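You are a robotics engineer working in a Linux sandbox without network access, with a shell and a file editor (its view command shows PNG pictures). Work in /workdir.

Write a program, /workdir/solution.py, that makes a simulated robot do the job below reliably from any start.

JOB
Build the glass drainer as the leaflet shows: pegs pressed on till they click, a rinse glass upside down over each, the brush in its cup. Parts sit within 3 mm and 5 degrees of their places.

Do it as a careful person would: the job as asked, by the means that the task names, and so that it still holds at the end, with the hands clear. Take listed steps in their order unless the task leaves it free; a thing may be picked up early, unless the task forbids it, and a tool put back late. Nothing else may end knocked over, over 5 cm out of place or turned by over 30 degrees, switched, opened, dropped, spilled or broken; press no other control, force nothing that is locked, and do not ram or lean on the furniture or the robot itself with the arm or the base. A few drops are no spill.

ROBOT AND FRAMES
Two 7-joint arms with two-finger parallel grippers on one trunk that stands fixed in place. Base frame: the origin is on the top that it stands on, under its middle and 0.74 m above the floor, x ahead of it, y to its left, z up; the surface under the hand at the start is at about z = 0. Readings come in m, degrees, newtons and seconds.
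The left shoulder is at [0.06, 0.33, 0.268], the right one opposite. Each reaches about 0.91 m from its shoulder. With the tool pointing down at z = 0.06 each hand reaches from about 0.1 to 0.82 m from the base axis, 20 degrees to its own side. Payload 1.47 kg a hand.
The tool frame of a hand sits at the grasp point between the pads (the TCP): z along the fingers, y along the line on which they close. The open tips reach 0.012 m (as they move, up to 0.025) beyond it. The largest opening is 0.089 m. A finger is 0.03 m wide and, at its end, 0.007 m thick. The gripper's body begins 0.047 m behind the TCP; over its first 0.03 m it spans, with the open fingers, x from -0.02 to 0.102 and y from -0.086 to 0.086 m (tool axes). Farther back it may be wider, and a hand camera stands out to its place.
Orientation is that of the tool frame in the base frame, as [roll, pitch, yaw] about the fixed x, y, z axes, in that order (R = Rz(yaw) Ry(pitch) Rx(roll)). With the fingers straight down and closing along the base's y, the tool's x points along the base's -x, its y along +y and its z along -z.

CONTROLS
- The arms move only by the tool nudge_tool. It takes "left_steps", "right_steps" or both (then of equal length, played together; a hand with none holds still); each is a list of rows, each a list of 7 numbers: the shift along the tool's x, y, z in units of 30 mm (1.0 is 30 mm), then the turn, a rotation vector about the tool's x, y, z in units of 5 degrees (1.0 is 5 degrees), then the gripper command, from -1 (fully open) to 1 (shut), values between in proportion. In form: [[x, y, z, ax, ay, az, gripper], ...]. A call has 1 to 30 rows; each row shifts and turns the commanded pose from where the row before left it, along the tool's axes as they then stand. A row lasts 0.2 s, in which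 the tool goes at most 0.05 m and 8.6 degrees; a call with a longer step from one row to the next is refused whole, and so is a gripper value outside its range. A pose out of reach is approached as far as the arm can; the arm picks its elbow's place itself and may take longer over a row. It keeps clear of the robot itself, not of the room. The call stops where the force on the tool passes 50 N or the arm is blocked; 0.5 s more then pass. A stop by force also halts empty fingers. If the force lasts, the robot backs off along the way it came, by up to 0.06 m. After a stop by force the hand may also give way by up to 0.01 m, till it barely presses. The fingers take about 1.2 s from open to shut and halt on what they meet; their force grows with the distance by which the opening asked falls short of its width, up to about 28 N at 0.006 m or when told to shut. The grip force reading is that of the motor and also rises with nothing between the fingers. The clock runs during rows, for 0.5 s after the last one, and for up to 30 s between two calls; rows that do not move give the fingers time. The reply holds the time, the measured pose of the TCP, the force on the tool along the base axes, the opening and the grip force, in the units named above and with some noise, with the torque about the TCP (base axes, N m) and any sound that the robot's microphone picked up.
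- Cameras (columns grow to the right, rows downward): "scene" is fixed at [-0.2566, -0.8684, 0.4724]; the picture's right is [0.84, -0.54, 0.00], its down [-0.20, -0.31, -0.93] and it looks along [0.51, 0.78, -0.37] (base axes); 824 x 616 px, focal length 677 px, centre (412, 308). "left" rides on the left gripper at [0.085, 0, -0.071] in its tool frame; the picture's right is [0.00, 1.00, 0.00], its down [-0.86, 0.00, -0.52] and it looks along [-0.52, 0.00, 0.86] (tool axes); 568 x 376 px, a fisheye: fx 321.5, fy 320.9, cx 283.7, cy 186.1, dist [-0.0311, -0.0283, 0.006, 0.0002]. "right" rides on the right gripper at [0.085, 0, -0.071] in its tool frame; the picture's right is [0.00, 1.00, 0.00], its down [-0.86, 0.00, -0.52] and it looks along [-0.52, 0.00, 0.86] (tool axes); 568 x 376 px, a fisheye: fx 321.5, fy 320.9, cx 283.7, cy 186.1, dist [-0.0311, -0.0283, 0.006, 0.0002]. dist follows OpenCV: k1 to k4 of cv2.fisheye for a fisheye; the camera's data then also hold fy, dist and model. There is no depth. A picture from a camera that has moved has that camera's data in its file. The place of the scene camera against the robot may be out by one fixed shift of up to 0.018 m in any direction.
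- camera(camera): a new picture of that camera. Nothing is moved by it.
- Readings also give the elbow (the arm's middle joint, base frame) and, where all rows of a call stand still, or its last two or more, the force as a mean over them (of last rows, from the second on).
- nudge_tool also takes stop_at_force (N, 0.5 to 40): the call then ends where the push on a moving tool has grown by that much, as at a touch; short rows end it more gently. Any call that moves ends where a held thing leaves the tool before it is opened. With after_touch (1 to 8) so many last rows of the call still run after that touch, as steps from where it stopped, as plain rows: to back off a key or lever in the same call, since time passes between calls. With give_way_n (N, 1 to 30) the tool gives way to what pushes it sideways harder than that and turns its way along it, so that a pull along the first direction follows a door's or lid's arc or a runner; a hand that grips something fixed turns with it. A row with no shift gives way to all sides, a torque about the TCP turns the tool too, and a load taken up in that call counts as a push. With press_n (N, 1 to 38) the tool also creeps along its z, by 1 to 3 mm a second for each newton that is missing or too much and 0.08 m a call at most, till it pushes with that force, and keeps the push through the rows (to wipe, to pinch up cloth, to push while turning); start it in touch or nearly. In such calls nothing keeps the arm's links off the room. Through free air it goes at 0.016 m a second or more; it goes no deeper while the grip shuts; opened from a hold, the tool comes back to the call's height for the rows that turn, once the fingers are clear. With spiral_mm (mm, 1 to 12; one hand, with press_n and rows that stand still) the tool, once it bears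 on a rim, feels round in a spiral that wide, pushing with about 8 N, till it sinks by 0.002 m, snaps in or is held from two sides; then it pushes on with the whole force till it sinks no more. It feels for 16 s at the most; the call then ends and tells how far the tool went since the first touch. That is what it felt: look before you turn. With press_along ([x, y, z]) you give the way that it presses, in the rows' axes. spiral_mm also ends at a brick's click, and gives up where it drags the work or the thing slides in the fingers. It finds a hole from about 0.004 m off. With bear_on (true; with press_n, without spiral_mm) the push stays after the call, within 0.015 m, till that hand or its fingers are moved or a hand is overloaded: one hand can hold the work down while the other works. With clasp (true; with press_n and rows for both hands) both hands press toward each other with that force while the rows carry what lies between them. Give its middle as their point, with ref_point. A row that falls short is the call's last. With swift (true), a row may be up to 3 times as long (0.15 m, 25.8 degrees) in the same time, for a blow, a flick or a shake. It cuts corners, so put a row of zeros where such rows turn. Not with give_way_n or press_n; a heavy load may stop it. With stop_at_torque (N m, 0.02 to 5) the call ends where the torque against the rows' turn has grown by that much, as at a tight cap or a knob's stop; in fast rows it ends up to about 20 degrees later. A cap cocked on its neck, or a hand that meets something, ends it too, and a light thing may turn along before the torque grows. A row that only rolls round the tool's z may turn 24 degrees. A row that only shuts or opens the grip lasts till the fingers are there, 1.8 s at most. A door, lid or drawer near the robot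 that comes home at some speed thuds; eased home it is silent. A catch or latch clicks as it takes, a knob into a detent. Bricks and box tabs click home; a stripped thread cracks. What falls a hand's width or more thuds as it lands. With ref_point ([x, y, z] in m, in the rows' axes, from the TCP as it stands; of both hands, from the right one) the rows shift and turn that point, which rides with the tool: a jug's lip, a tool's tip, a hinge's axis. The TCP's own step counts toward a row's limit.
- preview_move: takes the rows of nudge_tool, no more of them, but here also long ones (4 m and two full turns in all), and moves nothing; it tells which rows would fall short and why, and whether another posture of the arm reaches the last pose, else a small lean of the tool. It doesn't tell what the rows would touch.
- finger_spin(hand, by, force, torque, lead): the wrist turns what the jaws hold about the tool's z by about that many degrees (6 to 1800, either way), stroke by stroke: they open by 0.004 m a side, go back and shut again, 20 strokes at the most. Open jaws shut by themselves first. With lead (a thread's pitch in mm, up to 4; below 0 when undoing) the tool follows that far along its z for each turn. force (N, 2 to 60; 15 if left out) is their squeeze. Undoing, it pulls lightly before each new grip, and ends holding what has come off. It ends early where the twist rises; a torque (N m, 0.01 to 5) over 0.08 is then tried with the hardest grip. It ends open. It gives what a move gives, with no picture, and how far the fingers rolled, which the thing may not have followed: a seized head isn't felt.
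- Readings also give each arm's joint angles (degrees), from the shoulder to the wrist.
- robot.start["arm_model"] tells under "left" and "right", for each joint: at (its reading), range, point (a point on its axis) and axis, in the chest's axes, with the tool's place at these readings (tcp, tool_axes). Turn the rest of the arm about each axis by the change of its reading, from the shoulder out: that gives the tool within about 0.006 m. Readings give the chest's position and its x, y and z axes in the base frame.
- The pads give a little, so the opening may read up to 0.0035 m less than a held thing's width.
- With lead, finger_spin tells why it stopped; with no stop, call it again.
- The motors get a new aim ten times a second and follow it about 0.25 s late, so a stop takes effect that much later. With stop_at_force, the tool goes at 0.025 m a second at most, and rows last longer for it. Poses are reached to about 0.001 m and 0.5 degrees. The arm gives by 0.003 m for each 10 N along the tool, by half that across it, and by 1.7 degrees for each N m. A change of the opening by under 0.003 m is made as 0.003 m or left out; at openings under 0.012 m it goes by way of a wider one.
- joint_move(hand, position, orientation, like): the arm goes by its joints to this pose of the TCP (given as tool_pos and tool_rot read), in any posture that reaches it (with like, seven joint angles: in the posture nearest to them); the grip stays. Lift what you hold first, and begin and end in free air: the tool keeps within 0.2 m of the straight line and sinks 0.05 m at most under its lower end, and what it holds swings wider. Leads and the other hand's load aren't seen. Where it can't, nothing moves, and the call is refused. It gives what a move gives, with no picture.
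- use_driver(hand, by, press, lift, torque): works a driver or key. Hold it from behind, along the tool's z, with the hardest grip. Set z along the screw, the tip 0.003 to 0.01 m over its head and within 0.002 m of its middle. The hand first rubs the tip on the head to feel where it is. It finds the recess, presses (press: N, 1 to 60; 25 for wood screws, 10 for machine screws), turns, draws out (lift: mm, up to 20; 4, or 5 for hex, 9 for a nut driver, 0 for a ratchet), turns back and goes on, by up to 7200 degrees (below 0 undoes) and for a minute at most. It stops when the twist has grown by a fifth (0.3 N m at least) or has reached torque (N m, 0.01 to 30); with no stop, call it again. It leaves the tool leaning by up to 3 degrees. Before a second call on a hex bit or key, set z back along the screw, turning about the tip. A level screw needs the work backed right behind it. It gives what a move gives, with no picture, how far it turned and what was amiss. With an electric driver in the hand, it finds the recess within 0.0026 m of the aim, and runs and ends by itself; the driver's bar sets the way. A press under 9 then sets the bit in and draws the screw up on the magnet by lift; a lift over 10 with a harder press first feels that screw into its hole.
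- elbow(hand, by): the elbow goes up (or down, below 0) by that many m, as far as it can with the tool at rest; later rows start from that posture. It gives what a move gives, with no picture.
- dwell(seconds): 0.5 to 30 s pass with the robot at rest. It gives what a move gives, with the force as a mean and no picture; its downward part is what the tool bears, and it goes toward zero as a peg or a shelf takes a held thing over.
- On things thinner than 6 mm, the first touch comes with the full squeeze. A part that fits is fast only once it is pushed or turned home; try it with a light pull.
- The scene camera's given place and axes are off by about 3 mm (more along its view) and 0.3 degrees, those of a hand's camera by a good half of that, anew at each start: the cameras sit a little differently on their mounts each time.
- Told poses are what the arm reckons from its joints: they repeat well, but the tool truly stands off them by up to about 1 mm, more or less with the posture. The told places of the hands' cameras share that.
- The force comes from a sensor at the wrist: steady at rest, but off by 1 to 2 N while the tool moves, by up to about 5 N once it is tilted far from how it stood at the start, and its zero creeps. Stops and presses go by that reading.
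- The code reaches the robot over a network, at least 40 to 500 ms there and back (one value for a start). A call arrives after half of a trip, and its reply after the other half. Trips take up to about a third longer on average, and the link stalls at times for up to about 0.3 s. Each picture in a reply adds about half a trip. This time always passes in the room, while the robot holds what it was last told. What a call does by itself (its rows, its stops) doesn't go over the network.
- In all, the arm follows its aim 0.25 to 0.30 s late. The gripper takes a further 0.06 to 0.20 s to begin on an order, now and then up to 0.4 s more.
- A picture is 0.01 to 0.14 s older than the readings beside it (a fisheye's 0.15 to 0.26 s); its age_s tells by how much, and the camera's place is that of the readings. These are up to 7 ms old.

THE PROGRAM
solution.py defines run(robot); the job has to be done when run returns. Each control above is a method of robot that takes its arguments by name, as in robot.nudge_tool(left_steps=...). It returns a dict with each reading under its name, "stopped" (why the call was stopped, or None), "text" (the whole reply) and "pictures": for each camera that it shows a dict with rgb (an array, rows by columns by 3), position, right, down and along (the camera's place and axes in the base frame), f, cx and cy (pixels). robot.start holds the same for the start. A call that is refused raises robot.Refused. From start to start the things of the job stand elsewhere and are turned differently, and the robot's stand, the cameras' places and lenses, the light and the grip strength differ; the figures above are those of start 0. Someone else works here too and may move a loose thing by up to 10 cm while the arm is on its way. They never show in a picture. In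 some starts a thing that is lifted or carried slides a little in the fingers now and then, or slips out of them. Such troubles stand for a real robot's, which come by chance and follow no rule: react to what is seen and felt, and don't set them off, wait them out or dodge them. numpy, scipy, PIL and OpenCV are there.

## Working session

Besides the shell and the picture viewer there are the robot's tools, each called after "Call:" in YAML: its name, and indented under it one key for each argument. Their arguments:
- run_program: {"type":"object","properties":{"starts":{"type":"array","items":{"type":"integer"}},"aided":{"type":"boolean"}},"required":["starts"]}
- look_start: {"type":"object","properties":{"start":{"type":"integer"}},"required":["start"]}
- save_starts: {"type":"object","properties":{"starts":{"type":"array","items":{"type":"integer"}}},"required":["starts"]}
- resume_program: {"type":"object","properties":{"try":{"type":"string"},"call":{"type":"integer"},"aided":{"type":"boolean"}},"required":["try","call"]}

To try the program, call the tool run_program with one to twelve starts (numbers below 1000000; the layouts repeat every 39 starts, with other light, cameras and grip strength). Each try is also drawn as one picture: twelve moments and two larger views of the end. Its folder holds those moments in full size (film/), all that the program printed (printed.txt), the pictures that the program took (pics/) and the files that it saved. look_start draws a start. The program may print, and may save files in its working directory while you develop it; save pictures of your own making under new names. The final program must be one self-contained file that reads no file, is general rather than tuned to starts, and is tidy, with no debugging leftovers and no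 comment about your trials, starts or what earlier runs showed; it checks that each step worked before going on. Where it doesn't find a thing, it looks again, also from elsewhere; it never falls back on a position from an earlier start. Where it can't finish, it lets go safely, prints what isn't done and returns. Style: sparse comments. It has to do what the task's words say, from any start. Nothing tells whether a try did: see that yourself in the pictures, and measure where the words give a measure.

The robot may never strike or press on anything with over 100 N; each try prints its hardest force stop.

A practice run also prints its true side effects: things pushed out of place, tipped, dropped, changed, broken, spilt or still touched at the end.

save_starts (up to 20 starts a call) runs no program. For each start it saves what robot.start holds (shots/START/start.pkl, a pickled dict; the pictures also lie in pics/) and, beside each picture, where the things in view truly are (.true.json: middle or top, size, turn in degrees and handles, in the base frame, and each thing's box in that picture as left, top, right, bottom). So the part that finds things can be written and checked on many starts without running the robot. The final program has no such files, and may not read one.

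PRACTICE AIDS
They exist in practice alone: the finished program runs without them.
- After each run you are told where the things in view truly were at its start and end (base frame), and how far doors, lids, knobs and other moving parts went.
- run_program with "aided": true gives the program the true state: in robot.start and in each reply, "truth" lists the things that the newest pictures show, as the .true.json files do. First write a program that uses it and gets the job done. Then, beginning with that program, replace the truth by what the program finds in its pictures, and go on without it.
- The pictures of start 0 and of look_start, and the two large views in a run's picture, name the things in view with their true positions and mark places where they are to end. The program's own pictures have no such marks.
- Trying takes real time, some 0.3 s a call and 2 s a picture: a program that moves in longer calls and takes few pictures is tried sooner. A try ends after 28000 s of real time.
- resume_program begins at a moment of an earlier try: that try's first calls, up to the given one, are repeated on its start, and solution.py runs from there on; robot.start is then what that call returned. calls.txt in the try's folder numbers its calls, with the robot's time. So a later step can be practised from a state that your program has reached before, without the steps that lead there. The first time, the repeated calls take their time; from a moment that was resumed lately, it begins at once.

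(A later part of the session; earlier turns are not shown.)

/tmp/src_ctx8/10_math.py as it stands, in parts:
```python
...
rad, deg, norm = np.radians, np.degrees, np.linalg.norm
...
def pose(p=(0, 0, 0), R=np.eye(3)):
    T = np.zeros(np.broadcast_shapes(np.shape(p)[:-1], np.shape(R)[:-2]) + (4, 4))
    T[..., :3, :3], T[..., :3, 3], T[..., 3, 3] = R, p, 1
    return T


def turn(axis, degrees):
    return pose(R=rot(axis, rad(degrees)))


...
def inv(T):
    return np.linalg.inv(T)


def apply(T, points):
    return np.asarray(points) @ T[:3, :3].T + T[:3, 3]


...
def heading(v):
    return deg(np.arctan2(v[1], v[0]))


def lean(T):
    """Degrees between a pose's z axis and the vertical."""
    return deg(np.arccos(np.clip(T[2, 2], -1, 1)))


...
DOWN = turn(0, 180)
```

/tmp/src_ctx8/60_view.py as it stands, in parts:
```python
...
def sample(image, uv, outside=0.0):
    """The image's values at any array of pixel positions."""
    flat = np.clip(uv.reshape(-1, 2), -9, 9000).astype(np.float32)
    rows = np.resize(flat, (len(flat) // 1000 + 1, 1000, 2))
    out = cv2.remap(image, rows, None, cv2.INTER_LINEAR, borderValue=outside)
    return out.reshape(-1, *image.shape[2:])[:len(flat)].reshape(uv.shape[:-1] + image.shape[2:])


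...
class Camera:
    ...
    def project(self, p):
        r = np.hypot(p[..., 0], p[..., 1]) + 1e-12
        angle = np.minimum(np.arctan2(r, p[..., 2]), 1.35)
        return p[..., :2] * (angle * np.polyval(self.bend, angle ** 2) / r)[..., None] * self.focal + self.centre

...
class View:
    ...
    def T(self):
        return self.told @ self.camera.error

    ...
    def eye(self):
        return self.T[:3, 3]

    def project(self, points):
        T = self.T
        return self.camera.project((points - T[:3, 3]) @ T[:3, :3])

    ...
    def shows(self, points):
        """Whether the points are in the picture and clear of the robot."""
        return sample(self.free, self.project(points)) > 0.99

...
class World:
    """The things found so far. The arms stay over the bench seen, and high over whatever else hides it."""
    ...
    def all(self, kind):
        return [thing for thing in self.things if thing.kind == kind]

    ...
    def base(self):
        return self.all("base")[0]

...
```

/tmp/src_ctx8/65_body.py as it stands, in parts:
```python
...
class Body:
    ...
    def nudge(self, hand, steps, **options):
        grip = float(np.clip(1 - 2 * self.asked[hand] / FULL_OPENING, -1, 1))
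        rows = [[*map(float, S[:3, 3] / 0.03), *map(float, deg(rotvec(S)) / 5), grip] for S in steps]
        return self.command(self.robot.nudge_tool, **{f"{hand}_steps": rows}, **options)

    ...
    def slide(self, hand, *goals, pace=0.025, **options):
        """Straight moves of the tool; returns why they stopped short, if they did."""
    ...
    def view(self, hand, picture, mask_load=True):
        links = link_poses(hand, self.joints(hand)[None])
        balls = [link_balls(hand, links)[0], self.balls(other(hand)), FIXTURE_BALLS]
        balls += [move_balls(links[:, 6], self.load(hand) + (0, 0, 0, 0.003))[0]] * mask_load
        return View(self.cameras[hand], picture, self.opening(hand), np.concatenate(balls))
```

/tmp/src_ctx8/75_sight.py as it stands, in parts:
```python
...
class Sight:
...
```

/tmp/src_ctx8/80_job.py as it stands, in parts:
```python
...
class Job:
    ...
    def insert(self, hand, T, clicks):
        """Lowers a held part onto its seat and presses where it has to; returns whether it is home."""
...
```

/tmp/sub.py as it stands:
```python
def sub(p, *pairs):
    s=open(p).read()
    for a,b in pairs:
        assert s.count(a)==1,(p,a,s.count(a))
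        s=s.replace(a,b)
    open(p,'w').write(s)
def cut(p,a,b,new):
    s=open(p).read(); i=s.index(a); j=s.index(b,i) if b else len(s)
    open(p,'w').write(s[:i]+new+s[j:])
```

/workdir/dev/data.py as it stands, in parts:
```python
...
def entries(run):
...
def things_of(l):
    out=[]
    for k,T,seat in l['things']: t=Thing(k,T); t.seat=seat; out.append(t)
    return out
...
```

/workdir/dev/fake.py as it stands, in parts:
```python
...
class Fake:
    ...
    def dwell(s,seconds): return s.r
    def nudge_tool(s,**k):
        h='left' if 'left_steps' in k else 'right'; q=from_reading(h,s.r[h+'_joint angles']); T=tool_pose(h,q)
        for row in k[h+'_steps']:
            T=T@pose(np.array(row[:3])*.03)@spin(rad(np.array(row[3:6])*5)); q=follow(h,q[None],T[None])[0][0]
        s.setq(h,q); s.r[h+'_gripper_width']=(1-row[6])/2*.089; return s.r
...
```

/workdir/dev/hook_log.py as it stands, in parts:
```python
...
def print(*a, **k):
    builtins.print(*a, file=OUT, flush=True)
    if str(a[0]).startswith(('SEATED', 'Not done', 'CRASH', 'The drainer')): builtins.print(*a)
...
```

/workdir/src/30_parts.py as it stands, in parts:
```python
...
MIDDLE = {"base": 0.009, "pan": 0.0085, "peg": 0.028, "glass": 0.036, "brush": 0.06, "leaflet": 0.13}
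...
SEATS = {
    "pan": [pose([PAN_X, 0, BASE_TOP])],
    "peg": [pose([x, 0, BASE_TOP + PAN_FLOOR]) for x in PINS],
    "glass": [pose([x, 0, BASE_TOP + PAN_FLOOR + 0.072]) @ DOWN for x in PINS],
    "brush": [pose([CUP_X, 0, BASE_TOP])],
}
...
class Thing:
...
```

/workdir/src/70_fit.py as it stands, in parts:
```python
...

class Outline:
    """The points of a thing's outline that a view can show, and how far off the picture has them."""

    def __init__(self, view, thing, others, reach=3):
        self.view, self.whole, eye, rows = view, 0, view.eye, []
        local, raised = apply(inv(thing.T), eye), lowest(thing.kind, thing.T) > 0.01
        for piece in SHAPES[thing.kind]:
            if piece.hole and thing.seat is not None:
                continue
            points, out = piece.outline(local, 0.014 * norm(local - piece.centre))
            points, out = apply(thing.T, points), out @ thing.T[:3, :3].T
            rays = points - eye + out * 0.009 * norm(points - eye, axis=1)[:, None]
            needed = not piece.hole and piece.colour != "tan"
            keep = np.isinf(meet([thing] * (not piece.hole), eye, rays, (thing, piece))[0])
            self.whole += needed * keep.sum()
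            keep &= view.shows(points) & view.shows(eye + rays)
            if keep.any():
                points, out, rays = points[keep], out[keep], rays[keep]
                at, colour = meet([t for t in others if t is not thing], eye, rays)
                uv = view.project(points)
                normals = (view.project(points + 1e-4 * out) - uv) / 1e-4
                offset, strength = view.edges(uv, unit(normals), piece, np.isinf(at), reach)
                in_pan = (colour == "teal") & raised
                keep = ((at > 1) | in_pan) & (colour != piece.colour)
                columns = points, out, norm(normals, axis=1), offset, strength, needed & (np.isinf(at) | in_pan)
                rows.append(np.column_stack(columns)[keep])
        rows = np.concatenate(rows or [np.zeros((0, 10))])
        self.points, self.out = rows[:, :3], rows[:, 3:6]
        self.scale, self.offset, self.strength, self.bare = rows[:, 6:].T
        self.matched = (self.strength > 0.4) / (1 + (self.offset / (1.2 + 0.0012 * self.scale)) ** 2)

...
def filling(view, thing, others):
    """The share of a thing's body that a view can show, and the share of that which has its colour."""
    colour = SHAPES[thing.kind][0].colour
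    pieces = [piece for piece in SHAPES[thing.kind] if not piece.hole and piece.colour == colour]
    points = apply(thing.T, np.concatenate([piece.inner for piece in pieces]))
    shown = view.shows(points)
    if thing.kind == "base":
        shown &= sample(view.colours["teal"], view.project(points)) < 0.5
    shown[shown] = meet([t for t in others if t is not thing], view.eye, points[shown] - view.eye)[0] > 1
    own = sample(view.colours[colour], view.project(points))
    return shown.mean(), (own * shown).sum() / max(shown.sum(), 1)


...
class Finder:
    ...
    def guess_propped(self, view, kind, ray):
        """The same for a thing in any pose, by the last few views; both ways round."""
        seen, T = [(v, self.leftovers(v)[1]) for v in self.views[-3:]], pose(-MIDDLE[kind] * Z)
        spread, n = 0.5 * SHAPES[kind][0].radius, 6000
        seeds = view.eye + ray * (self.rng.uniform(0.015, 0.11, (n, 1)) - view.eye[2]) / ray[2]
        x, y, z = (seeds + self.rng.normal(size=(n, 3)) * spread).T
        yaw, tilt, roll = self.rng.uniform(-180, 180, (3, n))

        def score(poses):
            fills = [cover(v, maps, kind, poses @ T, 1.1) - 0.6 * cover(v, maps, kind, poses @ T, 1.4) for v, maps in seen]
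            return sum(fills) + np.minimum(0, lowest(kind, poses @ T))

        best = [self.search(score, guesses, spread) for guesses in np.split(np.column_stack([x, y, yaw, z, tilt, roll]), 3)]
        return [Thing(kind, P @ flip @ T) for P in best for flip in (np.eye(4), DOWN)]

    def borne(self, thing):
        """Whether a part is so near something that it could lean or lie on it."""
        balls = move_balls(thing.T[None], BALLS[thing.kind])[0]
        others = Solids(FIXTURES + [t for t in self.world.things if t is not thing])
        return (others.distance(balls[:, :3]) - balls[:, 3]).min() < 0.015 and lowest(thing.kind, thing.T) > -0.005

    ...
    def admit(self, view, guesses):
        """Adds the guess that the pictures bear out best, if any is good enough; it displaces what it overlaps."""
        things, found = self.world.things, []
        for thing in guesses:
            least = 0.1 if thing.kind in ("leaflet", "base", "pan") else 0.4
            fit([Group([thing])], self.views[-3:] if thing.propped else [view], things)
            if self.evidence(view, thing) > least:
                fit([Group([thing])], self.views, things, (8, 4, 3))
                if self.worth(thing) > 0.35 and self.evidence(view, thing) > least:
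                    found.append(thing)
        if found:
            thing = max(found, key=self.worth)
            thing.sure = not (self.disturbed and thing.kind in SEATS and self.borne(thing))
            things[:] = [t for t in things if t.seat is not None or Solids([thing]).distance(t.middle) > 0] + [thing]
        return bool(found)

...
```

```bash
cd /workdir && sed -n 2,34p runs/027_start35/dev.txt | cut -c1-220; echo; sed -n 2,40p runs/027_start36/dev.txt | cut -c1-220;  echo; sed -n 2,30p runs/027_start19/dev.txt | cut -c1-220
```

```text
== #59 t114 advance ('pan', 0)
  way left pan [0.579 0.409 0.009] tilt 0  cost 0.1
  #64 confirm pan ev 0.80 moved 0.4 0.0deg err[-0.3, 0.8, -0.5] -0.0deg
  #67 confirm pan ev 0.79 moved 0.0 0.0deg err[-0.3, 0.8, -0.5] 0.0deg
  #69 t136 clasp pan 0.084 [0.579 0.41  0.016]
TEST DROP pan [0.473 0.229 0.188] lean 2
#75 t148 nudge l w_swing<travel  p[0.473, 0.2291, 0.1956] F[-0.1, -0.3, -0.1] w0.0888 heard: thud
MISHAP the pan slipped from the left hand
  #87 inspect match 0.78 err[0.2, -0.2, -15.0] -0.1deg
== #87 t169 advance ('pan', 0)
#101 searched study [('peg', [0.495, 0.023, 0.015], np.False_, 'err[-0.4, -0.1, 0.6] tilt 102/103')]
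MISHAP no pan was found that can be brought to the base
== #104 t207 advance ('pan', 0)
#114 searched study [('pan', [0.525, 0.184, 0.02], np.True_, 'err[0.3, 0.5, -0.6] 0.1deg')]
MISHAP no pan was found that can be brought to the base
== #117 t238 advance ('pan', 0)
MISHAP no pan was found that can be brought to the base
== #120 t243 advance ('pan', 0)
MISHAP no pan was found that can be brought to the base
== #123 t249 advance ('pan', 0)
MISHAP no pan was found that can be brought to the base
== #126 t254 advance ('pan', 0)
MISHAP no pan was found that can be brought to the base
== #129 t260 advance ('pan', 0)
MISHAP no pan was found that can be brought to the base
== #132 t266 advance ('pan', 0)
MISHAP no pan was found that can be brought to the base
== #135 t271 advance ('pan', 0)
MISHAP no pan was found that can be brought to the base
== #138 t276 advance ('pan', 0)
MISHAP no pan was found that can be brought to the base
== #141 t282 advance ('pan', 0)
MISHAP no pan was found that can be brought to the base

== #65 t115 advance ('pan', 0)
  way left pan [0.264 0.464 0.009] tilt 15  cost 2.1
  #70 confirm pan ev 0.71 moved 0.6 0.2deg err[-0.8, -1.0, -0.5] 0.1deg
  #73 confirm pan ev 0.57 moved 0.3 0.0deg err[-0.7, -0.8, -0.5] 0.1deg
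  #75 t132 clasp pan 0.0839 [0.266 0.466 0.02 ]
TEST DROP pan [0.407 0.276 0.179] lean 0
#81 t140 nudge l w_swing<travel  p[0.4091, 0.2792, 0.1896] F[0.7, 0.5, 0.1] w0.0888 heard: thud
MISHAP the pan slipped from the left hand
  #93 inspect match 0.66 err[1.0, -0.1, -15.0] 0.0deg
#96 searched 1 gl[0.377,0.014] pe[0.644,0.361] pe[0.662,0.452] pe[0.531,0.473] le[0.652,0.037] gl[0.148,0.232] br[0.146,0.025] gl[0.436,0.132] ba[0.395,0.24] pa[0.375,0.307] missing []
== #96 t165 advance ('pan', 0)
#105 searched study [('pan', [0.374, 0.307, 0.024], np.True_, 'err[0.3, -0.5, -0.6] -0.0deg')]
  way left pan [0.374 0.307 0.024] tilt 24  cost 1.4
  #110 confirm pan ev 0.35 moved 0.3 0.1deg err[0.4, -0.6, -0.3] -0.0deg
  #113 confirm pan ev 0.35 moved 0.3 0.2deg err[0.5, -0.8, -0.1] -0.1deg
#114 t202 nudge l take<build {'stop_at_force': 6} p[0.3723, 0.3098, 0.0445] F[0.5, 0.6, -0.5] w0.0888 stopped in row 3 (left hand): touch
MISHAP the left arm stopped short
== #120 t210 advance ('pan', 0)
MISHAP no pan was found that can be brought to the base
  #130 inspect match 0.67 err[1.0, 0.0, -15.0] 0.1deg
== #130 t226 advance ('pan', 0)
MISHAP no pan was found that can be brought to the base
  #139 inspect match 0.93 err[1.0, -0.0, -15.0] 0.2deg
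== #139 t240 advance ('pan', 0)
#149 searched study [('pan', [0.376, 0.306, 0.026], np.True_, 'err[0.2, -0.4, -0.4] -0.0deg')]
  way left pan [0.376 0.306 0.026] tilt 25  cost 1.7
  #157 confirm pan ev 0.43 moved 0.7 0.2deg err[-0.1, -0.1, -0.9] -0.1deg
  #160 confirm pan ev 0.48 moved 0.5 0.2deg err[-0.0, 0.2, -1.3] 0.0deg
#161 t280 nudge l take<build {'stop_at_force': 6} p[0.373, 0.3085, 0.0395] F[-0.5, 0.8, 4.2] w0.0897 stopped in row 3 (left hand): touch
MISHAP the left arm stopped short
== #175 t297 advance ('pan', 0)
MISHAP no pan was found that can be brought to the base
== #178 t302 advance ('pan', 0)
MISHAP no pan was found that can be brought to the base
  #187 inspect match 0.92 err[1.1, -1.1, -15.0] 0.1deg
== #187 t318 advance ('pan', 0)
#199 searched study [('pan', [0.374, 0.306, 0.025], np.True_, 'err[-0.6, -0.6, -0.0] -0.0deg')]
  way left pan [0.374 0.306 0.025] tilt 24  cost 1.1
  #203 confirm pan ev 0.35 moved 0.1 0.1deg err[-0.5, -0.7, 0.1] -0.0deg

== #63 t104 advance ('pan', 0)
  way left pan [0.416 0.466 0.009] tilt 0  cost 2.2
  #68 confirm pan ev 0.72 moved 1.7 0.0deg err[-0.2, -1.0, -0.5] 0.2deg
  #71 confirm pan ev 0.66 moved 0.3 0.2deg err[-0.4, -0.8, -0.5] 0.4deg
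  #73 t120 clasp pan 0.084 [0.415 0.465 0.016]
TEST DROP pan [0.339 0.229 0.188] lean 0
#80 t131 nudge l w_swing<travel  p[0.3393, 0.2287, 0.1955] F[0.1, 0.1, 0.2] w0.0888 heard: thud
MISHAP the pan slipped from the left hand
  #94 inspect match 0.75 err[0.2, 0.1, -15.0] -0.2deg
#97 searched 1 le[0.519,0.064] pe[0.232,0.339] gl[0.016,0.17] gl[0.132,-0.076] gl[0.149,0.228] br[0.134,-0.203] pa[0.367,0.206] pe[0.465,0.202] ba[0.254,0.17] pe[0.355,0.334] missing []
== #97 t156 advance ('pan', 0)
#104 POSTURE OFF 0.003 [[-27.0, -2.0, 12.0, 51.0, 1.0, 53.0, -46.0], [-12.0, -2.0, -4.0, 51.0, 0.0, 53.0, -46.0]]
#109 searched study [('peg', [0.466, 0.202, 0.014], np.False_, 'err[0.1, 0.2, -0.5] tilt 103/103')]
#118 searched study [('peg', [0.355, 0.334, 0.013], np.False_, 'err[0.0, -0.9, -0.8] tilt 103/103')]
MISHAP no pan was found that can be brought to the base
  #127 inspect match 0.90 err[-0.6, 1.2, -15.0] -0.4deg
== #127 t216 advance ('pan', 0)
#136 searched study [('pan', [0.366, 0.203, 0.027], np.True_, 'err[-0.6, -0.7, -1.7] 0.2deg')]
  way right pan [0.366 0.203 0.027] tilt 16  cost 0.2
  #143 confirm pan ev 0.52 moved 0.5 0.2deg err[-0.8, -0.8, -1.3] 0.2deg
  #146 confirm pan ev 0.54 moved 0.2 0.1deg err[-0.8, -0.9, -1.1] 0.2deg
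#148 t257 nudge r fingers<clasp  p[0.3694, 0.2046, 0.0476] F[-2.3, -0.7, 11.1] w0.0537 stopped in row 1 (right hand): the held thing left the tool
MISHAP the right fingers did not close on the pan
  #148 t257 clasp pan 0.0537 [0.369 0.205 0.048]
MISHAP the right arm stopped short
== #156 t269 advance ('pan', 0)
#165 searched study [('pan', [0.389, 0.204, 0.026], np.True_, 'err[-0.4, -0.5, 0.6] -0.3deg')]
  way right pan [0.389 0.204 0.026] tilt 16  cost 1.3
  #170 confirm pan ev 0.58 moved 0.4 0.2deg err[-0.7, -0.6, 0.4] -0.3deg
```

```bash
cd /workdir/dev && cat > pans.py <<'E'
from data import *
import re,sys
for run in ('027_start35','027_start36','027_start0','027_start20','027_start19','027_start37'):
    L=entries(run); n0=int([l for l in open(f'/workdir/runs/{run}/dev.txt') if 'w_swing' in l and 'nudge' in l][0].split()[0][1:])
    print(run,n0)
    for l,nx in [(l,nx) for l,nx in zip(L,L[1:]) if l['n']>n0][:22]:
        tr=[t for t in l['truth'] or [] if t['name']=='drip pan']
        th=things_of(nx); p=[t for t in th if t.kind=='pan']; b=[t for t in th if t.kind=='base']
        s=''
        if p and tr: s='est %s lean %.0f dir %.0f'%(((p[0].middle-tr[0]['centre'])*1000).round(1),lean(p[0].T),heading(p[0].T[:3,2]))
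        if tr and b: s+='  true in base %s tilt %d yaw %.0f'%(apply(inv(b[0].T),tr[0]['centre']).round(3),tr[0]['tilt'],tr[0]['yaw']-heading(b[0].T[:3,0]))
        print('  ',l['n'],[w for w in l['who'] if w in('study','inspect','search','confirm','recover')][:1],s)
E
python3 pans.py
```

```text
027_start35 75
   81 ['recover'] est [  0.8   1.5 -12.5] lean 0 dir 0  true in base [-0.101  0.081  0.021] tilt 17 yaw 180
   84 ['inspect'] est [  0.8   1.5 -12.5] lean 0 dir 0  true in base [-0.101  0.081  0.021] tilt 17 yaw 180
   87 ['inspect'] est [  0.8   1.5 -12.5] lean 0 dir 0  true in base [-0.101  0.081  0.021] tilt 17 yaw 180
   91 ['study'] est [ -1.    4.8 -12.5] lean 0 dir 0  true in base [-0.101  0.081  0.021] tilt 17 yaw 180
   95 ['study'] est [ -1.    4.8 -12.5] lean 0 dir 0  true in base [-0.101  0.081  0.021] tilt 17 yaw 180
   101 ['study']   true in base [-0.101  0.081  0.021] tilt 17 yaw 180
   104 ['recover'] est [  0.6   2.2 -12.5] lean 0 dir 0  true in base [-0.101  0.081  0.021] tilt 17 yaw 180
   107 ['study'] est [  2.    1.6 -12.5] lean 0 dir 0  true in base [-0.101  0.081  0.021] tilt 17 yaw 180
   110 ['study'] est [  0.1   2.7 -12.5] lean 0 dir 0  true in base [-0.101  0.081  0.021] tilt 17 yaw 180
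   114 ['study']   true in base [-0.101  0.081  0.021] tilt 17 yaw 180
   117 ['recover']   true in base [-0.101  0.081  0.021] tilt 17 yaw 180
   120 ['recover']   true in base [-0.101  0.081  0.021] tilt 17 yaw 180
   123 ['recover']   true in base [-0.101  0.081  0.021] tilt 17 yaw 180
   126 ['recover']   true in base [-0.101  0.081  0.021] tilt 17 yaw 180
   129 ['recover']   true in base [-0.101  0.081  0.021] tilt 17 yaw 180
   132 ['recover']   true in base [-0.101  0.081  0.021] tilt 17 yaw 180
   135 ['recover']   true in base [-0.101  0.081  0.021] tilt 17 yaw 180
   138 ['recover']   true in base [-0.101  0.081  0.021] tilt 17 yaw 180
027_start36 81
   87 ['recover']   true in base [-0.033 -0.064  0.025] tilt 24 yaw 0
   90 ['inspect']   true in base [-0.033 -0.064  0.025] tilt 24 yaw 0
   93 ['inspect']   true in base [-0.033 -0.063  0.025] tilt 24 yaw -0
   96 ['search'] est [  1.3  -1.  -16.5] lean 0 dir 0  true in base [-0.033 -0.063  0.025] tilt 24 yaw -0
   99 ['study'] est [ -0.3  -2.9 -16.5] lean 0 dir 0  true in base [-0.033 -0.063  0.025] tilt 24 yaw -0
   102 ['study'] est [  1.3  -0.9 -16.5] lean 0 dir 0  true in base [-0.033 -0.063  0.025] tilt 24 yaw -0
   105 ['study'] est [ 0.3 -0.5 -0.6] lean 24 dir 135  true in base [-0.033 -0.063  0.025] tilt 24 yaw -0
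   110 ['confirm'] est [ 0.4 -0.6 -0.3] lean 24 dir 135  true in base [-0.033 -0.063  0.025] tilt 24 yaw -0
   113 ['confirm']   true in base [-0.035 -0.064  0.025] tilt 24 yaw -0
   120 ['recover']   true in base [-0.056 -0.06   0.026] tilt 25 yaw -0
   123 ['recover']   true in base [-0.056 -0.06   0.026] tilt 25 yaw -0
   126 ['inspect'] est [ -1.7  -3.7 -17.5] lean 0 dir 0  true in base [0.033 0.06  0.026] tilt 25 yaw -180
   130 ['inspect']   true in base [-0.033 -0.06   0.026] tilt 25 yaw -0
   133 ['recover']   true in base [-0.033 -0.06   0.026] tilt 25 yaw -0
   136 ['inspect'] est [-0.1 -0.7 -0.3] lean 25 dir 135  true in base [-0.033 -0.06   0.026] tilt 25 yaw -0
   139 ['inspect'] est [-0.1 -0.7 -0.3] lean 25 dir 135  true in base [-0.033 -0.06   0.026] tilt 25 yaw -0
   142 ['study'] est [ 0.1 -0.5 -0.8] lean 25 dir 135  true in base [-0.033 -0.06   0.026] tilt 25 yaw -0
   145 ['study'] est [-0.  -0.5 -0.6] lean 25 dir 135  true in base [-0.034 -0.06   0.026] tilt 25 yaw -0
   149 ['study'] est [ 0.2 -0.4 -0.4] lean 25 dir 135  true in base [-0.034 -0.06   0.026] tilt 25 yaw -0
   157 ['confirm'] est [-0.1 -0.1 -0.9] lean 25 dir 135  true in base [-0.032 -0.059  0.026] tilt 25 yaw 0
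   160 ['confirm']   true in base [-0.032 -0.059  0.026] tilt 25 yaw 0
   175 ['recover']   true in base [-0.032 -0.06   0.025] tilt 24 yaw 0
027_start0 63
   69 ['recover'] est [  1.1  -1.  -18.5] lean 0 dir 0  true in base [-0.031  0.057  0.027] tilt 25 yaw -2
   72 ['study'] est [  1.    1.6 -18.5] lean 0 dir 0  true in base [-0.031  0.057  0.027] tilt 25 yaw -2
   75 ['study'] est [ -4.9   3.  -18.5] lean 0 dir 0  true in base [-0.031  0.057  0.027] tilt 25 yaw -2
   78 ['study']   true in base [-0.03   0.057  0.027] tilt 25 yaw -2
   81 ['recover'] est [-0.2 -0.6  1.3] lean 25 dir -0  true in base [-0.03   0.057  0.027] tilt 25 yaw -2
   84 ['study'] est [ 0.  -0.6  1. ] lean 25 dir -0  true in base [-0.03   0.057  0.027] tilt 25 yaw -2
   87 ['study'] est [0.4 0.  1.2] lean 23 dir 1  true in base [-0.03   0.057  0.027] tilt 25 yaw -2
   90 ['study']   true in base [-0.03   0.057  0.027] tilt 25 yaw -2
   93 ['recover'] est [  2.6  -1.6 -18.5] lean 0 dir 0  true in base [-0.03   0.057  0.027] tilt 25 yaw -2
   96 ['study'] est [  0.8   1.3 -18.5] lean 0 dir 0  true in base [-0.03   0.057  0.027] tilt 25 yaw -2
   99 ['study'] est [ -4.8   3.5 -18.5] lean 0 dir 0  true in base [-0.03   0.057  0.027] tilt 25 yaw -2
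   102 ['study'] est [0.3 0.2 0.5] lean 25 dir -0  true in base [-0.029  0.057  0.027] tilt 25 yaw -2
   110 ['confirm'] est [0.2 0.1 0.6] lean 26 dir -0  true in base [-0.03   0.057  0.027] tilt 25 yaw -2
   113 ['confirm']   true in base [-0.032  0.057  0.027] tilt 25 yaw -2
   120 ['recover'] est [-0.6 -0.7  1. ] lean 158 dir -180  true in base [-0.031  0.065  0.024] tilt 22 yaw 1
   123 ['study'] est [-1.1 -1.1  0.4] lean 158 dir 179  true in base [-0.031  0.065  0.024] tilt 22 yaw 1
   126 ['study'] est [-0.8 -0.4  0.8] lean 158 dir -179  true in base [-0.031  0.065  0.024] tilt 22 yaw 1
   129 ['study'] est [-0.6 -0.3  1.1] lean 23 dir 1  true in base [-0.029  0.065  0.024] tilt 22 yaw 1
   132 ['confirm'] est [-0.6 -0.   0.9] lean 23 dir 1  true in base [-0.03   0.065  0.024] tilt 22 yaw 1
   135 ['confirm']   true in base [-0.029  0.065  0.024] tilt 22 yaw 1
   141 ['recover'] est [-0.5 -0.6 -0.3] lean 156 dir -180  true in base [-0.03   0.063  0.025] tilt 24 yaw 0
   144 ['study'] est [-1.  -0.6 -0.4] lean 156 dir -180  true in base [-0.03   0.063  0.025] tilt 24 yaw 0
027_start20 70
   76 ['recover'] est [ -1.3   0.2 -12.5] lean 0 dir 0  true in base [-0.088 -0.078  0.021] tilt 18 yaw 180
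   79 ['study'] est [ -0.1   0.9 -12.5] lean 0 dir 0  true in base [-0.088 -0.078  0.021] tilt 18 yaw 180
   82 ['study'] est [-0.1  0.1  0.1] lean 17 dir 134  true in base [-0.088 -0.079  0.021] tilt 18 yaw 180
   86 ['study']   true in base [-0.088 -0.078  0.021] tilt 18 yaw 180
   89 ['recover'] est [ -0.7   1.4 -12.5] lean 0 dir 0  true in base [-0.088 -0.078  0.021] tilt 18 yaw 180
   92 ['study'] est [ -1.2  -0.3 -12.5] lean 0 dir 0  true in base [-0.088 -0.078  0.021] tilt 18 yaw 180
   95 ['study'] est [-0.5 -0.1  0.3] lean 163 dir -45  true in base [-0.088 -0.078  0.021] tilt 18 yaw 180
   98 ['study'] est [-0.2  0.1  0.4] lean 17 dir 134  true in base [-0.088 -0.078  0.021] tilt 18 yaw 180
   108 ['confirm'] est [-0.4  0.4 -0.2] lean 17 dir 135  true in base [-0.088 -0.078  0.021] tilt 18 yaw 180
   111 ['confirm']   true in base [-0.088 -0.078  0.021] tilt 18 yaw 180
   126 ['recover'] est [-0.5 -0.7 -0.3] lean 19 dir 134  true in base [-0.088 -0.075  0.022] tilt 19 yaw 180
   131 ['study'] est [-1.4  1.8 -2.8] lean 24 dir 133  true in base [-0.088 -0.075  0.022] tilt 19 yaw 180
   134 ['study'] est [ 0.2  0.3 -0.4] lean 20 dir 134  true in base [-0.088 -0.075  0.022] tilt 19 yaw 180
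   138 ['study'] est [ 0.1 -0.1 -0.7] lean 19 dir 134  true in base [-0.088 -0.076  0.022] tilt 19 yaw 180
   141 ['confirm'] est [ 0.2 -0.1 -0.6] lean 19 dir 134  true in base [-0.088 -0.076  0.022] tilt 19 yaw 180
   144 ['confirm']   true in base [-0.087 -0.076  0.022] tilt 19 yaw 180
   151 ['recover'] est [  0.2  -0.4 -13.5] lean 0 dir 0  true in base [-0.089 -0.075  0.022] tilt 19 yaw 180
   154 ['study'] est [  1.3   0.5 -13.5] lean 0 dir 0  true in base [-0.089 -0.075  0.022] tilt 19 yaw 180
   157 ['study'] est [ 1.  -0.5  0.3] lean 161 dir -46  true in base [-0.089 -0.075  0.022] tilt 19 yaw 180
   160 ['study']   true in base [-0.089 -0.075  0.022] tilt 19 yaw 180
   163 ['recover'] est [  0.6   0.1 -13.1] lean 1 dir -6  true in base [-0.089 -0.075  0.022] tilt 19 yaw 180
   166 ['study'] est [ -0.2  -1.1 -13.1] lean 1 dir -6  true in base [-0.089 -0.075  0.022] tilt 19 yaw 180
027_start19 80
   86 ['recover'] est [ -1.3   0.1 -20.5] lean 0 dir 0  true in base [ 0.104 -0.056  0.029] tilt 16 yaw -163
   89 ['inspect'] est [ -1.3   0.1 -20.5] lean 0 dir 0  true in base [ 0.106 -0.055  0.029] tilt 16 yaw -163
   94 ['inspect'] est [ -1.3   0.1 -20.5] lean 0 dir 0  true in base [ 0.104 -0.056  0.029] tilt 16 yaw -163
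   97 ['search'] est [  0.1   1.8 -20.5] lean 0 dir 0  true in base [ 0.104 -0.056  0.029] tilt 16 yaw -163
   102 ['study'] est [ -8.4   1.4 -20.5] lean 0 dir 0  true in base [ 0.104 -0.056  0.029] tilt 16 yaw -163
   106 ['study'] est [ -8.4   1.4 -20.5] lean 0 dir 0  true in base [ 0.104 -0.056  0.029] tilt 16 yaw -163
   109 ['study'] est [  3.4  -0.6 -20.5] lean 0 dir 0  true in base [ 0.104 -0.056  0.029] tilt 16 yaw -163
   112 ['study'] est [  3.4  -0.6 -20.5] lean 0 dir 0  true in base [ 0.104 -0.056  0.029] tilt 16 yaw -163
   115 ['study'] est [ -2.2  -8.1 -20.5] lean 0 dir 0  true in base [-0.104  0.056  0.029] tilt 16 yaw 17
   118 ['study']   true in base [-0.104  0.056  0.029] tilt 16 yaw 17
   121 ['recover']   true in base [-0.104  0.056  0.029] tilt 16 yaw 17
   124 ['inspect'] est [-0.4 -0.4 -2.6] lean 164 dir 135  true in base [-0.104  0.054  0.029] tilt 16 yaw 17
   127 ['inspect'] est [-0.  -0.7 -1.8] lean 163 dir 137  true in base [-0.104  0.054  0.029] tilt 16 yaw 17
   130 ['study'] est [ 0.2 -1.3 -1.5] lean 163 dir 135  true in base [-0.104  0.054  0.029] tilt 16 yaw 17
   133 ['study'] est [-0.2 -1.  -1.5] lean 164 dir 135  true in base [-0.104  0.054  0.029] tilt 16 yaw 17
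   136 ['study'] est [-0.6 -0.7 -1.7] lean 16 dir -44  true in base [-0.104  0.054  0.029] tilt 16 yaw 17
   143 ['confirm'] est [-0.8 -0.8 -1.3] lean 17 dir -44  true in base [ 0.104 -0.054  0.029] tilt 16 yaw -163
   146 ['confirm']   true in base [ 0.104 -0.054  0.029] tilt 16 yaw -163
   156 ['recover'] est [-0.  -1.1 -0.5] lean 165 dir 138  true in base [-0.119  0.069  0.025] tilt 15 yaw 15
   159 ['study'] est [-0.  -1.1 -0.5] lean 165 dir 138  true in base [-0.119  0.069  0.025] tilt 15 yaw 15
   162 ['study'] est [-0.  -1.1 -0.5] lean 165 dir 138  true in base [-0.119  0.069  0.025] tilt 15 yaw 15
   165 ['study'] est [-0.4 -0.5  0.6] lean 16 dir -43  true in base [-0.119  0.069  0.025] tilt 15 yaw 15Traceback (most recent call last):
  File "/workdir/dev/pans.py", line 4, in <module>
    L=entries(run); n0=int([l for l in open(f'/workdir/runs/{run}/dev.txt') if 'w_swing' in l and 'nudge' in l][0].split()[0][1:])
                           ~~~~~~~~~~~~~~~~~~~~~~~~~~~~~~~~~~~~~~~~~~~~~~~~~~~~~~~~~~~~~~~~~~~~~~~~~~~~~~~~~~~~^^^
IndexError: list index out of range
```

```bash
cd /workdir && cat > /tmp/e2.py <<'E'
import sys; sys.path.insert(0,'/tmp')
from sub import *
sub('/workdir/src/70_fit.py',('''    shown = view.shows(points)
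    if thing.kind == "base":
        shown &= sample(view.colours["teal"], view.project(points)) < 0.5
    shown[shown]''','''    shown = exposed(view, thing, points)
    shown[shown]'''),('''class Outline:
''','''def exposed(view, thing, points):
    """Whether a view shows these points of a thing; the pan may hide the base before it is known to."""
    return view.shows(points) & ((thing.kind != "base") | (sample(view.colours["teal"], view.project(points)) < 0.5))


class Outline:
'''),('''            keep &= view.shows(points) & view.shows(eye + rays)
''','''            keep &= view.shows(points) & exposed(view, thing, eye + rays)
'''),('''        return [Thing(kind, P @ flip @ T) for P in best for flip in (np.eye(4), DOWN)]
''','''        poses = [P @ flip @ T for P in best for flip in (np.eye(4), DOWN)]
        return [Thing(kind, P) for P in poses if kind != "pan" or lean(P) < 90]
'''),('''            thing.sure = not (self.disturbed and thing.kind in SEATS and self.borne(thing))
''','''            thing.sure = not (self.disturbed and thing.kind in SEATS and (thing.kind == "pan" or self.borne(thing)))
'''))
E
python3 /tmp/e2.py
cat > dev/hook_slippan.py <<'E'

# ---- dev only: let the pan go near the base, and stop once it is seated
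_swing = Body.swing_to
_check = Sight.check_hold
DROPS = []
def let_fall(self, hand):
    hold = self.holds[hand]; P = self.pose(hand) @ inv(hold.G); DROPS.append(1)
    print('TEST DROP', hold.thing.kind, apply(inv(self.world.base.T) @ P, MIDDLE[hold.thing.kind] * Z).round(3), 'lean %.0f' % lean(P))
    self.robot.nudge_tool(**{hand + '_steps': [[0, 0, 0, 0, 0, 0, -1]]})
    self.robot.dwell(seconds=1)
    self.nudge(hand, [np.eye(4)])
def w_check(self, hand):
    b = self.body
    if b.holds[hand] and len(DROPS) < 2 and b.world.all('base') and norm((b.pose(hand) - b.world.base.T)[:2, 3]) < .1:
        rng = np.random.default_rng(int(b.reply['time'] * 10))
        T = b.pose(hand); far = rng.choice([.1, .6, 1])
        b.slide(hand, pose(rng.uniform((-.07, -.07, 0), (.07, .07, .08)) * far + (0, 0, .03 * far)) @ T @ turn(2, rng.uniform(-25, 25) * far))
        let_fall(b, hand)
    return _check(self, hand)
Sight.check_hold = w_check
_open = World.open_seats
World.open_seats = lambda self: [s for s in _open(self) if s[0] == 'pan']
E
dev/build.sh log slippan
```

```text
2263 solution.py
```

Call:
run_program:
  starts: [35,36,37,0,19,20]
  aided: true

```text
start 35: the program ran to its end; ended at 380 s after 193 calls; force stops 0; side effects: none; picture: runs/028_start35/film.png
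truly, at the start (base frame, m): drip pan middle [0.579, 0.409, 0.009], turned 147.0 degrees; rinse glass middle [0.165, 0.208, 0.036], turned 171.0 degrees; rinse glass middle [0.388, -0.018, 0.036], turned -160.0 degrees; rinse glass middle [0.296, 0.228, 0.036], turned 34.0 degrees; glass brush middle [0.091, -0.08, 0.06], turned -17.0 degrees; drying peg middle [0.364, 0.281, 0.014], turned 98.0 degrees; drying peg middle [0.216, 0.364, 0.014], turned 9.0 degrees; drying peg middle [0.504, 0.124, 0.014], turned -141.0 degrees; glass drainer leaflet middle [0.628, -0.032, 0.133], turned -133.0 degrees; drainer base middle [0.396, 0.17, 0.024], turned -135.0 degrees
truly, at the end (base frame, m): drip pan middle [0.411, 0.185, 0.031], turned 45.0 degrees; rinse glass middle [0.165, 0.208, 0.036], turned 171.0 degrees; rinse glass middle [0.388, -0.018, 0.036], turned -160.0 degrees; rinse glass middle [0.296, 0.228, 0.036], turned 34.0 degrees; glass brush middle [0.091, -0.08, 0.06], turned -17.0 degrees; drying peg middle [0.364, 0.281, 0.014], turned 98.0 degrees; drying peg middle [0.216, 0.364, 0.014], turned 9.0 degrees; drying peg middle [0.436, 0.034, 0.014], turned -21.0 degrees; drainer base middle [0.396, 0.17, 0.024], turned -135.0 degrees; glass drainer leaflet middle [0.628, -0.032, 0.133], turned -133.0 degrees
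The drainer is built.
SEATED 1 calls 193 pictures 44 wall 776 cpu 84

start 36: the program ran to its end; ended at 286 s after 166 calls; force stops 0; side effects: none; picture: runs/028_start36/film.png
truly, at the start (base frame, m): drip pan middle [0.264, 0.465, 0.009], turned -143.0 degrees; rinse glass middle [0.147, 0.232, 0.036], turned 53.0 degrees; rinse glass middle [0.436, 0.133, 0.036], turned 135.0 degrees; rinse glass middle [0.377, 0.015, 0.036], turned 8.0 degrees; glass brush middle [0.146, 0.024, 0.06], turned 107.0 degrees; drying peg middle [0.644, 0.362, 0.014], turned 135.0 degrees; drying peg middle [0.531, 0.473, 0.014], turned -118.0 degrees; drying peg middle [0.662, 0.452, 0.014], turned -110.0 degrees; drainer base middle [0.396, 0.241, 0.024], turned -135.0 degrees; glass drainer leaflet middle [0.651, 0.041, 0.133], turned -131.0 degrees
truly, at the end (base frame, m): drip pan middle [0.412, 0.256, 0.031], turned -135.0 degrees; rinse glass middle [0.147, 0.232, 0.036], turned 53.0 degrees; rinse glass middle [0.458, 0.107, 0.036], turned 144.0 degrees; rinse glass middle [0.377, 0.015, 0.036], turned 8.0 degrees; glass brush middle [0.146, 0.024, 0.06], turned 107.0 degrees; drying peg middle [0.644, 0.362, 0.014], turned 135.0 degrees; drying peg middle [0.531, 0.473, 0.014], turned -118.0 degrees; drying peg middle [0.662, 0.452, 0.014], turned -110.0 degrees
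The drainer is built.
SEATED 1 calls 165 pictures 34 wall 598 cpu 66

start 37: the program ran to its end; ended at 372 s after 212 calls; force stops 0; side effects: none; picture: runs/028_start37/film.png
truly, at the start (base frame, m): drip pan middle [0.466, 0.493, 0.009], turned -45.0 degrees; rinse glass middle [0.228, 0.33, 0.036], turned 172.0 degrees; rinse glass middle [0.316, -0.068, 0.036], turned 133.0 degrees; rinse glass middle [0.404, 0.108, 0.036], turned 127.0 degrees; glass brush middle [0.083, 0.153, 0.06], turned -84.0 degrees; drying peg middle [0.345, 0.358, 0.014], turned -86.0 degrees; drying peg middle [0.613, 0.293, 0.014], turned -101.0 degrees; drying peg middle [0.574, 0.569, 0.014], turned -21.0 degrees; glass drainer leaflet middle [0.597, 0.052, 0.133], turned -140.0 degrees; drainer base middle [0.396, 0.24, 0.024], turned -135.0 degrees
truly, at the end (base frame, m): drip pan middle [0.412, 0.256, 0.031], turned -135.0 degrees; rinse glass middle [0.228, 0.33, 0.036], turned 172.0 degrees; rinse glass middle [0.316, -0.068, 0.036], turned 133.0 degrees; rinse glass middle [0.404, 0.108, 0.036], turned 127.0 degrees; glass brush middle [0.083, 0.153, 0.06], turned -84.0 degrees; drying peg middle [0.294, 0.272, 0.014], turned -77.0 degrees; drying peg middle [0.613, 0.293, 0.014], turned -101.0 degrees; drying peg middle [0.574, 0.569, 0.014], turned -21.0 degrees; drainer base middle [0.396, 0.24, 0.024], turned -135.0 degrees; glass drainer leaflet middle [0.597, 0.052, 0.133], turned -140.0 degrees
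The drainer is built.
SEATED 1 calls 212 pictures 48 wall 787 cpu 79

start 0: the program ran to its end; ended at 268 s after 158 calls; force stops 0; side effects: none; picture: runs/028_start0/film.png
truly, at the start (base frame, m): drip pan middle [0.108, 0.174, 0.009], turned 4.0 degrees; rinse glass middle [0.414, -0.245, 0.036], turned 41.0 degrees; rinse glass middle [0.346, -0.406, 0.036], turned 0.0 degrees; rinse glass middle [0.2, -0.418, 0.036], turned 141.0 degrees; glass brush middle [0.306, -0.473, 0.06], turned -98.0 degrees; drying peg middle [0.144, -0.118, 0.014], turned 128.0 degrees; drying peg middle [0.383, -0.137, 0.014], turned 91.0 degrees; drying peg middle [0.145, 0.052, 0.014], turned 164.0 degrees; glass drainer leaflet middle [0.593, -0.293, 0.133], turned -89.0 degrees; drainer base middle [0.26, -0.2, 0.024], turned -90.0 degrees
truly, at the end (base frame, m): drip pan middle [0.259, -0.178, 0.031], turned -90.0 degrees; rinse glass middle [0.414, -0.245, 0.036], turned 41.0 degrees; rinse glass middle [0.346, -0.406, 0.036], turned 0.0 degrees; rinse glass middle [0.2, -0.418, 0.036], turned 141.0 degrees; glass brush middle [0.306, -0.473, 0.06], turned -98.0 degrees; drying peg middle [0.144, -0.118, 0.014], turned 128.0 degrees; drying peg middle [0.383, -0.137, 0.014], turned 91.0 degrees; drying peg middle [0.145, 0.052, 0.014], turned 164.0 degrees; drainer base middle [0.26, -0.2, 0.024], turned -90.0 degrees
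The drainer is built.
SEATED 1 calls 158 pictures 34 wall 534 cpu 63

start 19: the program ran to its end; ended at 398 s after 234 calls; force stops 0; side effects: none; picture: runs/028_start19/film.png
truly, at the start (base frame, m): drip pan middle [0.416, 0.465, 0.009], turned -46.0 degrees; rinse glass middle [0.132, -0.077, 0.036], turned -162.0 degrees; rinse glass middle [0.149, 0.228, 0.036], turned -20.0 degrees; rinse glass middle [0.016, 0.169, 0.036], turned -140.0 degrees; glass brush middle [0.136, -0.203, 0.06], turned 18.0 degrees; drying peg middle [0.233, 0.34, 0.014], turned 152.0 degrees; drying peg middle [0.384, 0.32, 0.014], turned -101.0 degrees; drying peg middle [0.439, 0.269, 0.014], turned -152.0 degrees; glass drainer leaflet middle [0.518, 0.065, 0.133], turned -131.0 degrees; drainer base middle [0.254, 0.17, 0.024], turned -135.0 degrees
truly, at the end (base frame, m): drip pan middle [0.271, 0.185, 0.031], turned -135.0 degrees; rinse glass middle [0.132, -0.077, 0.036], turned -162.0 degrees; rinse glass middle [0.149, 0.228, 0.036], turned -20.0 degrees; rinse glass middle [0.016, 0.169, 0.036], turned -140.0 degrees; glass brush middle [0.136, -0.203, 0.06], turned 18.0 degrees; drying peg middle [0.233, 0.34, 0.014], turned 152.0 degrees; drying peg middle [0.384, 0.32, 0.014], turned -101.0 degrees; drying peg middle [0.439, 0.269, 0.014], turned -152.0 degrees; drainer base middle [0.254, 0.17, 0.024], turned -135.0 degrees; glass drainer leaflet middle [0.518, 0.065, 0.133], turned -131.0 degrees
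The drainer is built.
SEATED 1 calls 234 pictures 50 wall 844 cpu 91

start 20: the program ran to its end; ended at 341 s after 183 calls; force stops 0; side effects: none; picture: runs/028_start20/film.png
truly, at the start (base frame, m): drip pan middle [0.468, 0.532, 0.009], turned 23.0 degrees; rinse glass middle [0.516, 0.066, 0.036], turned -138.0 degrees; rinse glass middle [0.236, 0.23, 0.036], turned -130.0 degrees; rinse glass middle [0.217, -0.049, 0.036], turned -48.0 degrees; glass brush middle [0.045, 0.193, 0.06], turned -40.0 degrees; drying peg middle [0.689, 0.362, 0.014], turned -67.0 degrees; drying peg middle [0.319, 0.292, 0.014], turned -7.0 degrees; drying peg middle [0.583, 0.268, 0.014], turned -28.0 degrees; drainer base middle [0.396, 0.17, 0.024], turned -135.0 degrees; glass drainer leaflet middle [0.562, -0.117, 0.133], turned -132.0 degrees
truly, at the end (base frame, m): drip pan middle [0.412, 0.186, 0.031], turned 45.0 degrees; rinse glass middle [0.516, 0.066, 0.036], turned -138.0 degrees; rinse glass middle [0.236, 0.23, 0.036], turned -130.0 degrees; rinse glass middle [0.217, -0.049, 0.036], turned -48.0 degrees; glass brush middle [0.045, 0.193, 0.06], turned -40.0 degrees; drying peg middle [0.689, 0.362, 0.014], turned -67.0 degrees; drying peg middle [0.319, 0.292, 0.014], turned -7.0 degrees; drying peg middle [0.619, 0.244, 0.014], turned -69.0 degrees; drainer base middle [0.396, 0.17, 0.024], turned -135.0 degrees; glass drainer leaflet middle [0.562, -0.117, 0.133], turned -132.0 degrees
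The drainer is built.
SEATED 1 calls 183 pictures 42 wall 715 cpu 78
```

```bash
cd /workdir && for r in runs/028_*; do echo $r; grep -E "TEST DROP|MISHAP|study|way |inserted|clasp" $r/dev.txt | cut -c1-150; done
```

```text
runs/028_start0
  way right pan [0.108 0.173 0.009] tilt 0  cost 2.6
  #60 t106 clasp pan 0.0838 [0.106 0.174 0.017]
TEST DROP pan [ 0.007 -0.006  0.11 ] lean 0
MISHAP the pan slipped from the right hand
#95 searched study [('base', [0.261, -0.201, 0.009], np.False_, 'err[0.5, -0.7, -15.0] 0.1deg'), ('pan', [0.252, -0.21, 0.055], np.True_, 'err[-1.0, 0
  way left pan [ 0.252 -0.21   0.055] tilt 2  cost 0.0
  #103 t180 clasp pan 0.0838 [ 0.251 -0.209  0.062]
TEST DROP pan [-0.019  0.002  0.1  ] lean 0
MISHAP the pan slipped from the left hand
#129 searched study [('base', [0.259, -0.2, 0.009], np.False_, 'err[-0.8, 0.1, -15.0] 0.1deg'), ('pan', [0.271, -0.18, 0.05], np.True_, 'err[-0.3, 0.0
  way left pan [ 0.271 -0.18   0.05 ] tilt 28  cost 4.0
  #140 t244 clasp pan 0.0838 [ 0.274 -0.18   0.056]
  inserted True 0.1
runs/028_start19
  way left pan [0.416 0.466 0.009] tilt 0  cost 2.2
  #80 t142 clasp pan 0.084 [0.416 0.466 0.016]
MISHAP the pan slipped from the left hand
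#97 searched study [('pan', [0.418, 0.465, 0.007], np.False_, 'err[-0.3, -1.1, -1.6] 0.2deg')]
  way left pan [0.418 0.465 0.007] tilt 0  cost 2.2
  #106 t185 clasp pan 0.084 [0.417 0.465 0.015]
TEST DROP pan [-0.018 -0.086  0.121] lean 0
MISHAP the pan slipped from the left hand
#138 searched study [('pan', [0.303, 0.097, 0.02], np.True_, 'err[0.1, -0.6, -0.8] -0.5deg')]
  way right pan [0.303 0.097 0.02 ] tilt 14  cost 1.7
  #150 t260 clasp pan 0.084 [0.303 0.097 0.028]
MISHAP the pan slipped from the right hand
#166 searched study [('pan', [0.307, 0.093, 0.021], np.True_, 'err[-0.0, -0.2, 0.8] -0.0deg')]
  way right pan [0.307 0.093 0.021] tilt 13  cost 1.7
  #176 t306 clasp pan 0.084 [0.308 0.091 0.028]
TEST DROP pan [-0.017 -0.002  0.097] lean 0
MISHAP the pan slipped from the right hand
#204 searched study [('base', [0.255, 0.169, 0.009], np.False_, 'err[0.6, -0.9, -15.0] -0.1deg'), ('pan', [0.261, 0.191, 0.049], np.True_, 'err[-0.0, 
  way right pan [0.261 0.191 0.049] tilt 31  cost 6.4
  #216 t373 clasp pan 0.084 [0.259 0.197 0.058]
  inserted True 1.2
runs/028_start20
#66 searched study [('pan', [0.469, 0.532, 0.009], np.False_, 'err[0.7, -0.4, 0.2] 0.2deg')]
  way left pan [0.469 0.532 0.009] tilt 1  cost 0.0
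  #75 t144 clasp pan 0.084 [0.469 0.532 0.016]
TEST DROP pan [-0.075  0.017  0.173] lean 0
MISHAP the pan slipped from the left hand
#104 searched study [('pan', [0.489, 0.182, 0.028], np.True_, 'err[-0.2, -0.8, 0.8] -0.1deg')]
#113 searched study [('peg', [0.616, 0.253, 0.014], np.False_, 'err[0.1, -0.4, 0.3] tilt 102/103')]
  way right pan [0.489 0.182 0.028] tilt 24  cost 1.7
  #125 t241 clasp pan 0.084 [0.491 0.18  0.034]
TEST DROP pan [-0.024  0.002  0.096] lean 0
MISHAP the pan slipped from the right hand
#155 searched study [('base', [0.395, 0.169, 0.009], np.False_, 'err[-0.7, -0.8, -15.0] -0.0deg'), ('pan', [0.377, 0.153, 0.054], np.True_, 'err[-0.8,
  way right pan [0.377 0.153 0.054] tilt 2  cost 0.0
  #165 t316 clasp pan 0.084 [0.377 0.152 0.062]
  inserted True 0.4
runs/028_start35
  way left pan [0.579 0.409 0.009] tilt 0  cost 0.1
  #63 t125 clasp pan 0.084 [0.579 0.41  0.016]
MISHAP the pan slipped from the left hand
#81 searched study [('base', [0.395, 0.17, 0.009], np.False_, 'err[-0.6, 0.2, -15.0] 0.1deg'), ('pan', [0.411, 0.187, 0.031], np.True_, 'err[-0.6, 0.5
  way right pan [0.411 0.187 0.031] tilt 1  cost 0.1
  #93 t187 clasp pan 0.084 [0.412 0.186 0.038]
TEST DROP pan [-0.028 -0.001  0.098] lean 0
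MISHAP the pan slipped from the right hand
#119 searched study [('base', [0.396, 0.169, 0.009], np.False_, 'err[0.2, -0.7, -15.0] -0.0deg'), ('pan', [0.414, 0.19, 0.053], np.True_, 'err[0.2, -0
  way right pan [0.414 0.19  0.053] tilt 0  cost 0.1
  #129 t259 clasp pan 0.084 [0.414 0.19  0.06 ]
TEST DROP pan [-0.026  0.048  0.128] lean 0
MISHAP the pan slipped from the right hand
#154 searched study [('pan', [0.468, 0.144, 0.024], np.True_, 'err[0.1, -0.8, 1.0] 0.2deg')]
#164 searched study [('peg', [0.434, 0.035, 0.014], np.False_, 'err[0.0, -0.2, 0.3] tilt 102/103')]
  way right pan [0.468 0.144 0.024] tilt 20  cost 0.8
  #175 t352 clasp pan 0.084 [0.47  0.142 0.03 ]
  inserted True 0.1
runs/028_start36
#12 REFUSED it found no way there; nothing moved {'hand': 'right', 'position': [-0.009, -0.208, 0.636], 'orientation': [74.367, 83.384, -48.882], 'lik
MISHAP the right arm did not get where it was sent
  way left pan [0.264 0.464 0.009] tilt 15  cost 2.1
  #64 t113 clasp pan 0.0839 [0.266 0.466 0.019]
TEST DROP pan [-0.046  0.068  0.132] lean 1
MISHAP the pan slipped from the left hand
#94 searched study [('pan', [0.489, 0.241, 0.026], np.True_, 'err[-0.7, -1.0, -0.1] 0.2deg')]
  way right pan [0.489 0.241 0.026] tilt 14  cost 1.2
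  #107 t188 clasp pan 0.0839 [0.49  0.239 0.033]
TEST DROP pan [0.001 0.04  0.186] lean 0
MISHAP the pan slipped from the right hand
#133 searched study [('base', [0.395, 0.241, 0.009], np.False_, 'err[-0.7, -0.3, -15.0] -0.0deg'), ('pan', [0.437, 0.213, 0.031], np.True_, 'err[-0.8,
  way right pan [0.437 0.213 0.031] tilt 32  cost 4.0
  #144 t256 clasp pan 0.0839 [0.462 0.23  0.038]
  inserted True 0.5
runs/028_start37
  way left pan [0.467 0.492 0.009] tilt 0  cost 0.1
  #66 t112 clasp pan 0.084 [0.466 0.492 0.016]
TEST DROP pan [-0.005  0.024  0.16 ] lean 0
MISHAP the pan slipped from the left hand
#96 searched study [('base', [0.396, 0.24, 0.009], np.False_, 'err[-0.2, 0.3, -15.0] 0.0deg'), ('pan', [0.382, 0.264, 0.043], np.True_, 'err[0.5, -0.7
  way right pan [0.382 0.264 0.043] tilt 21  cost 1.3
  #108 t188 clasp pan 0.084 [0.38  0.266 0.051]
TEST DROP pan [-0.002  0.064  0.124] lean 0
MISHAP the pan slipped from the right hand
#170 searched study [('pan', [0.455, 0.198, 0.06], np.True_, 'err[0.5, 0.2, 0.0] -0.3deg')]
#180 searched study [('glass', [0.405, 0.108, 0.036], np.False_, 'err[0.9, -0.7, 0.0] tilt 0/0')]
  way left pan [0.455 0.198 0.06 ] tilt 16  cost 0.6
  #192 t341 clasp pan 0.084 [0.456 0.2   0.067]
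  inserted True -0.1
```

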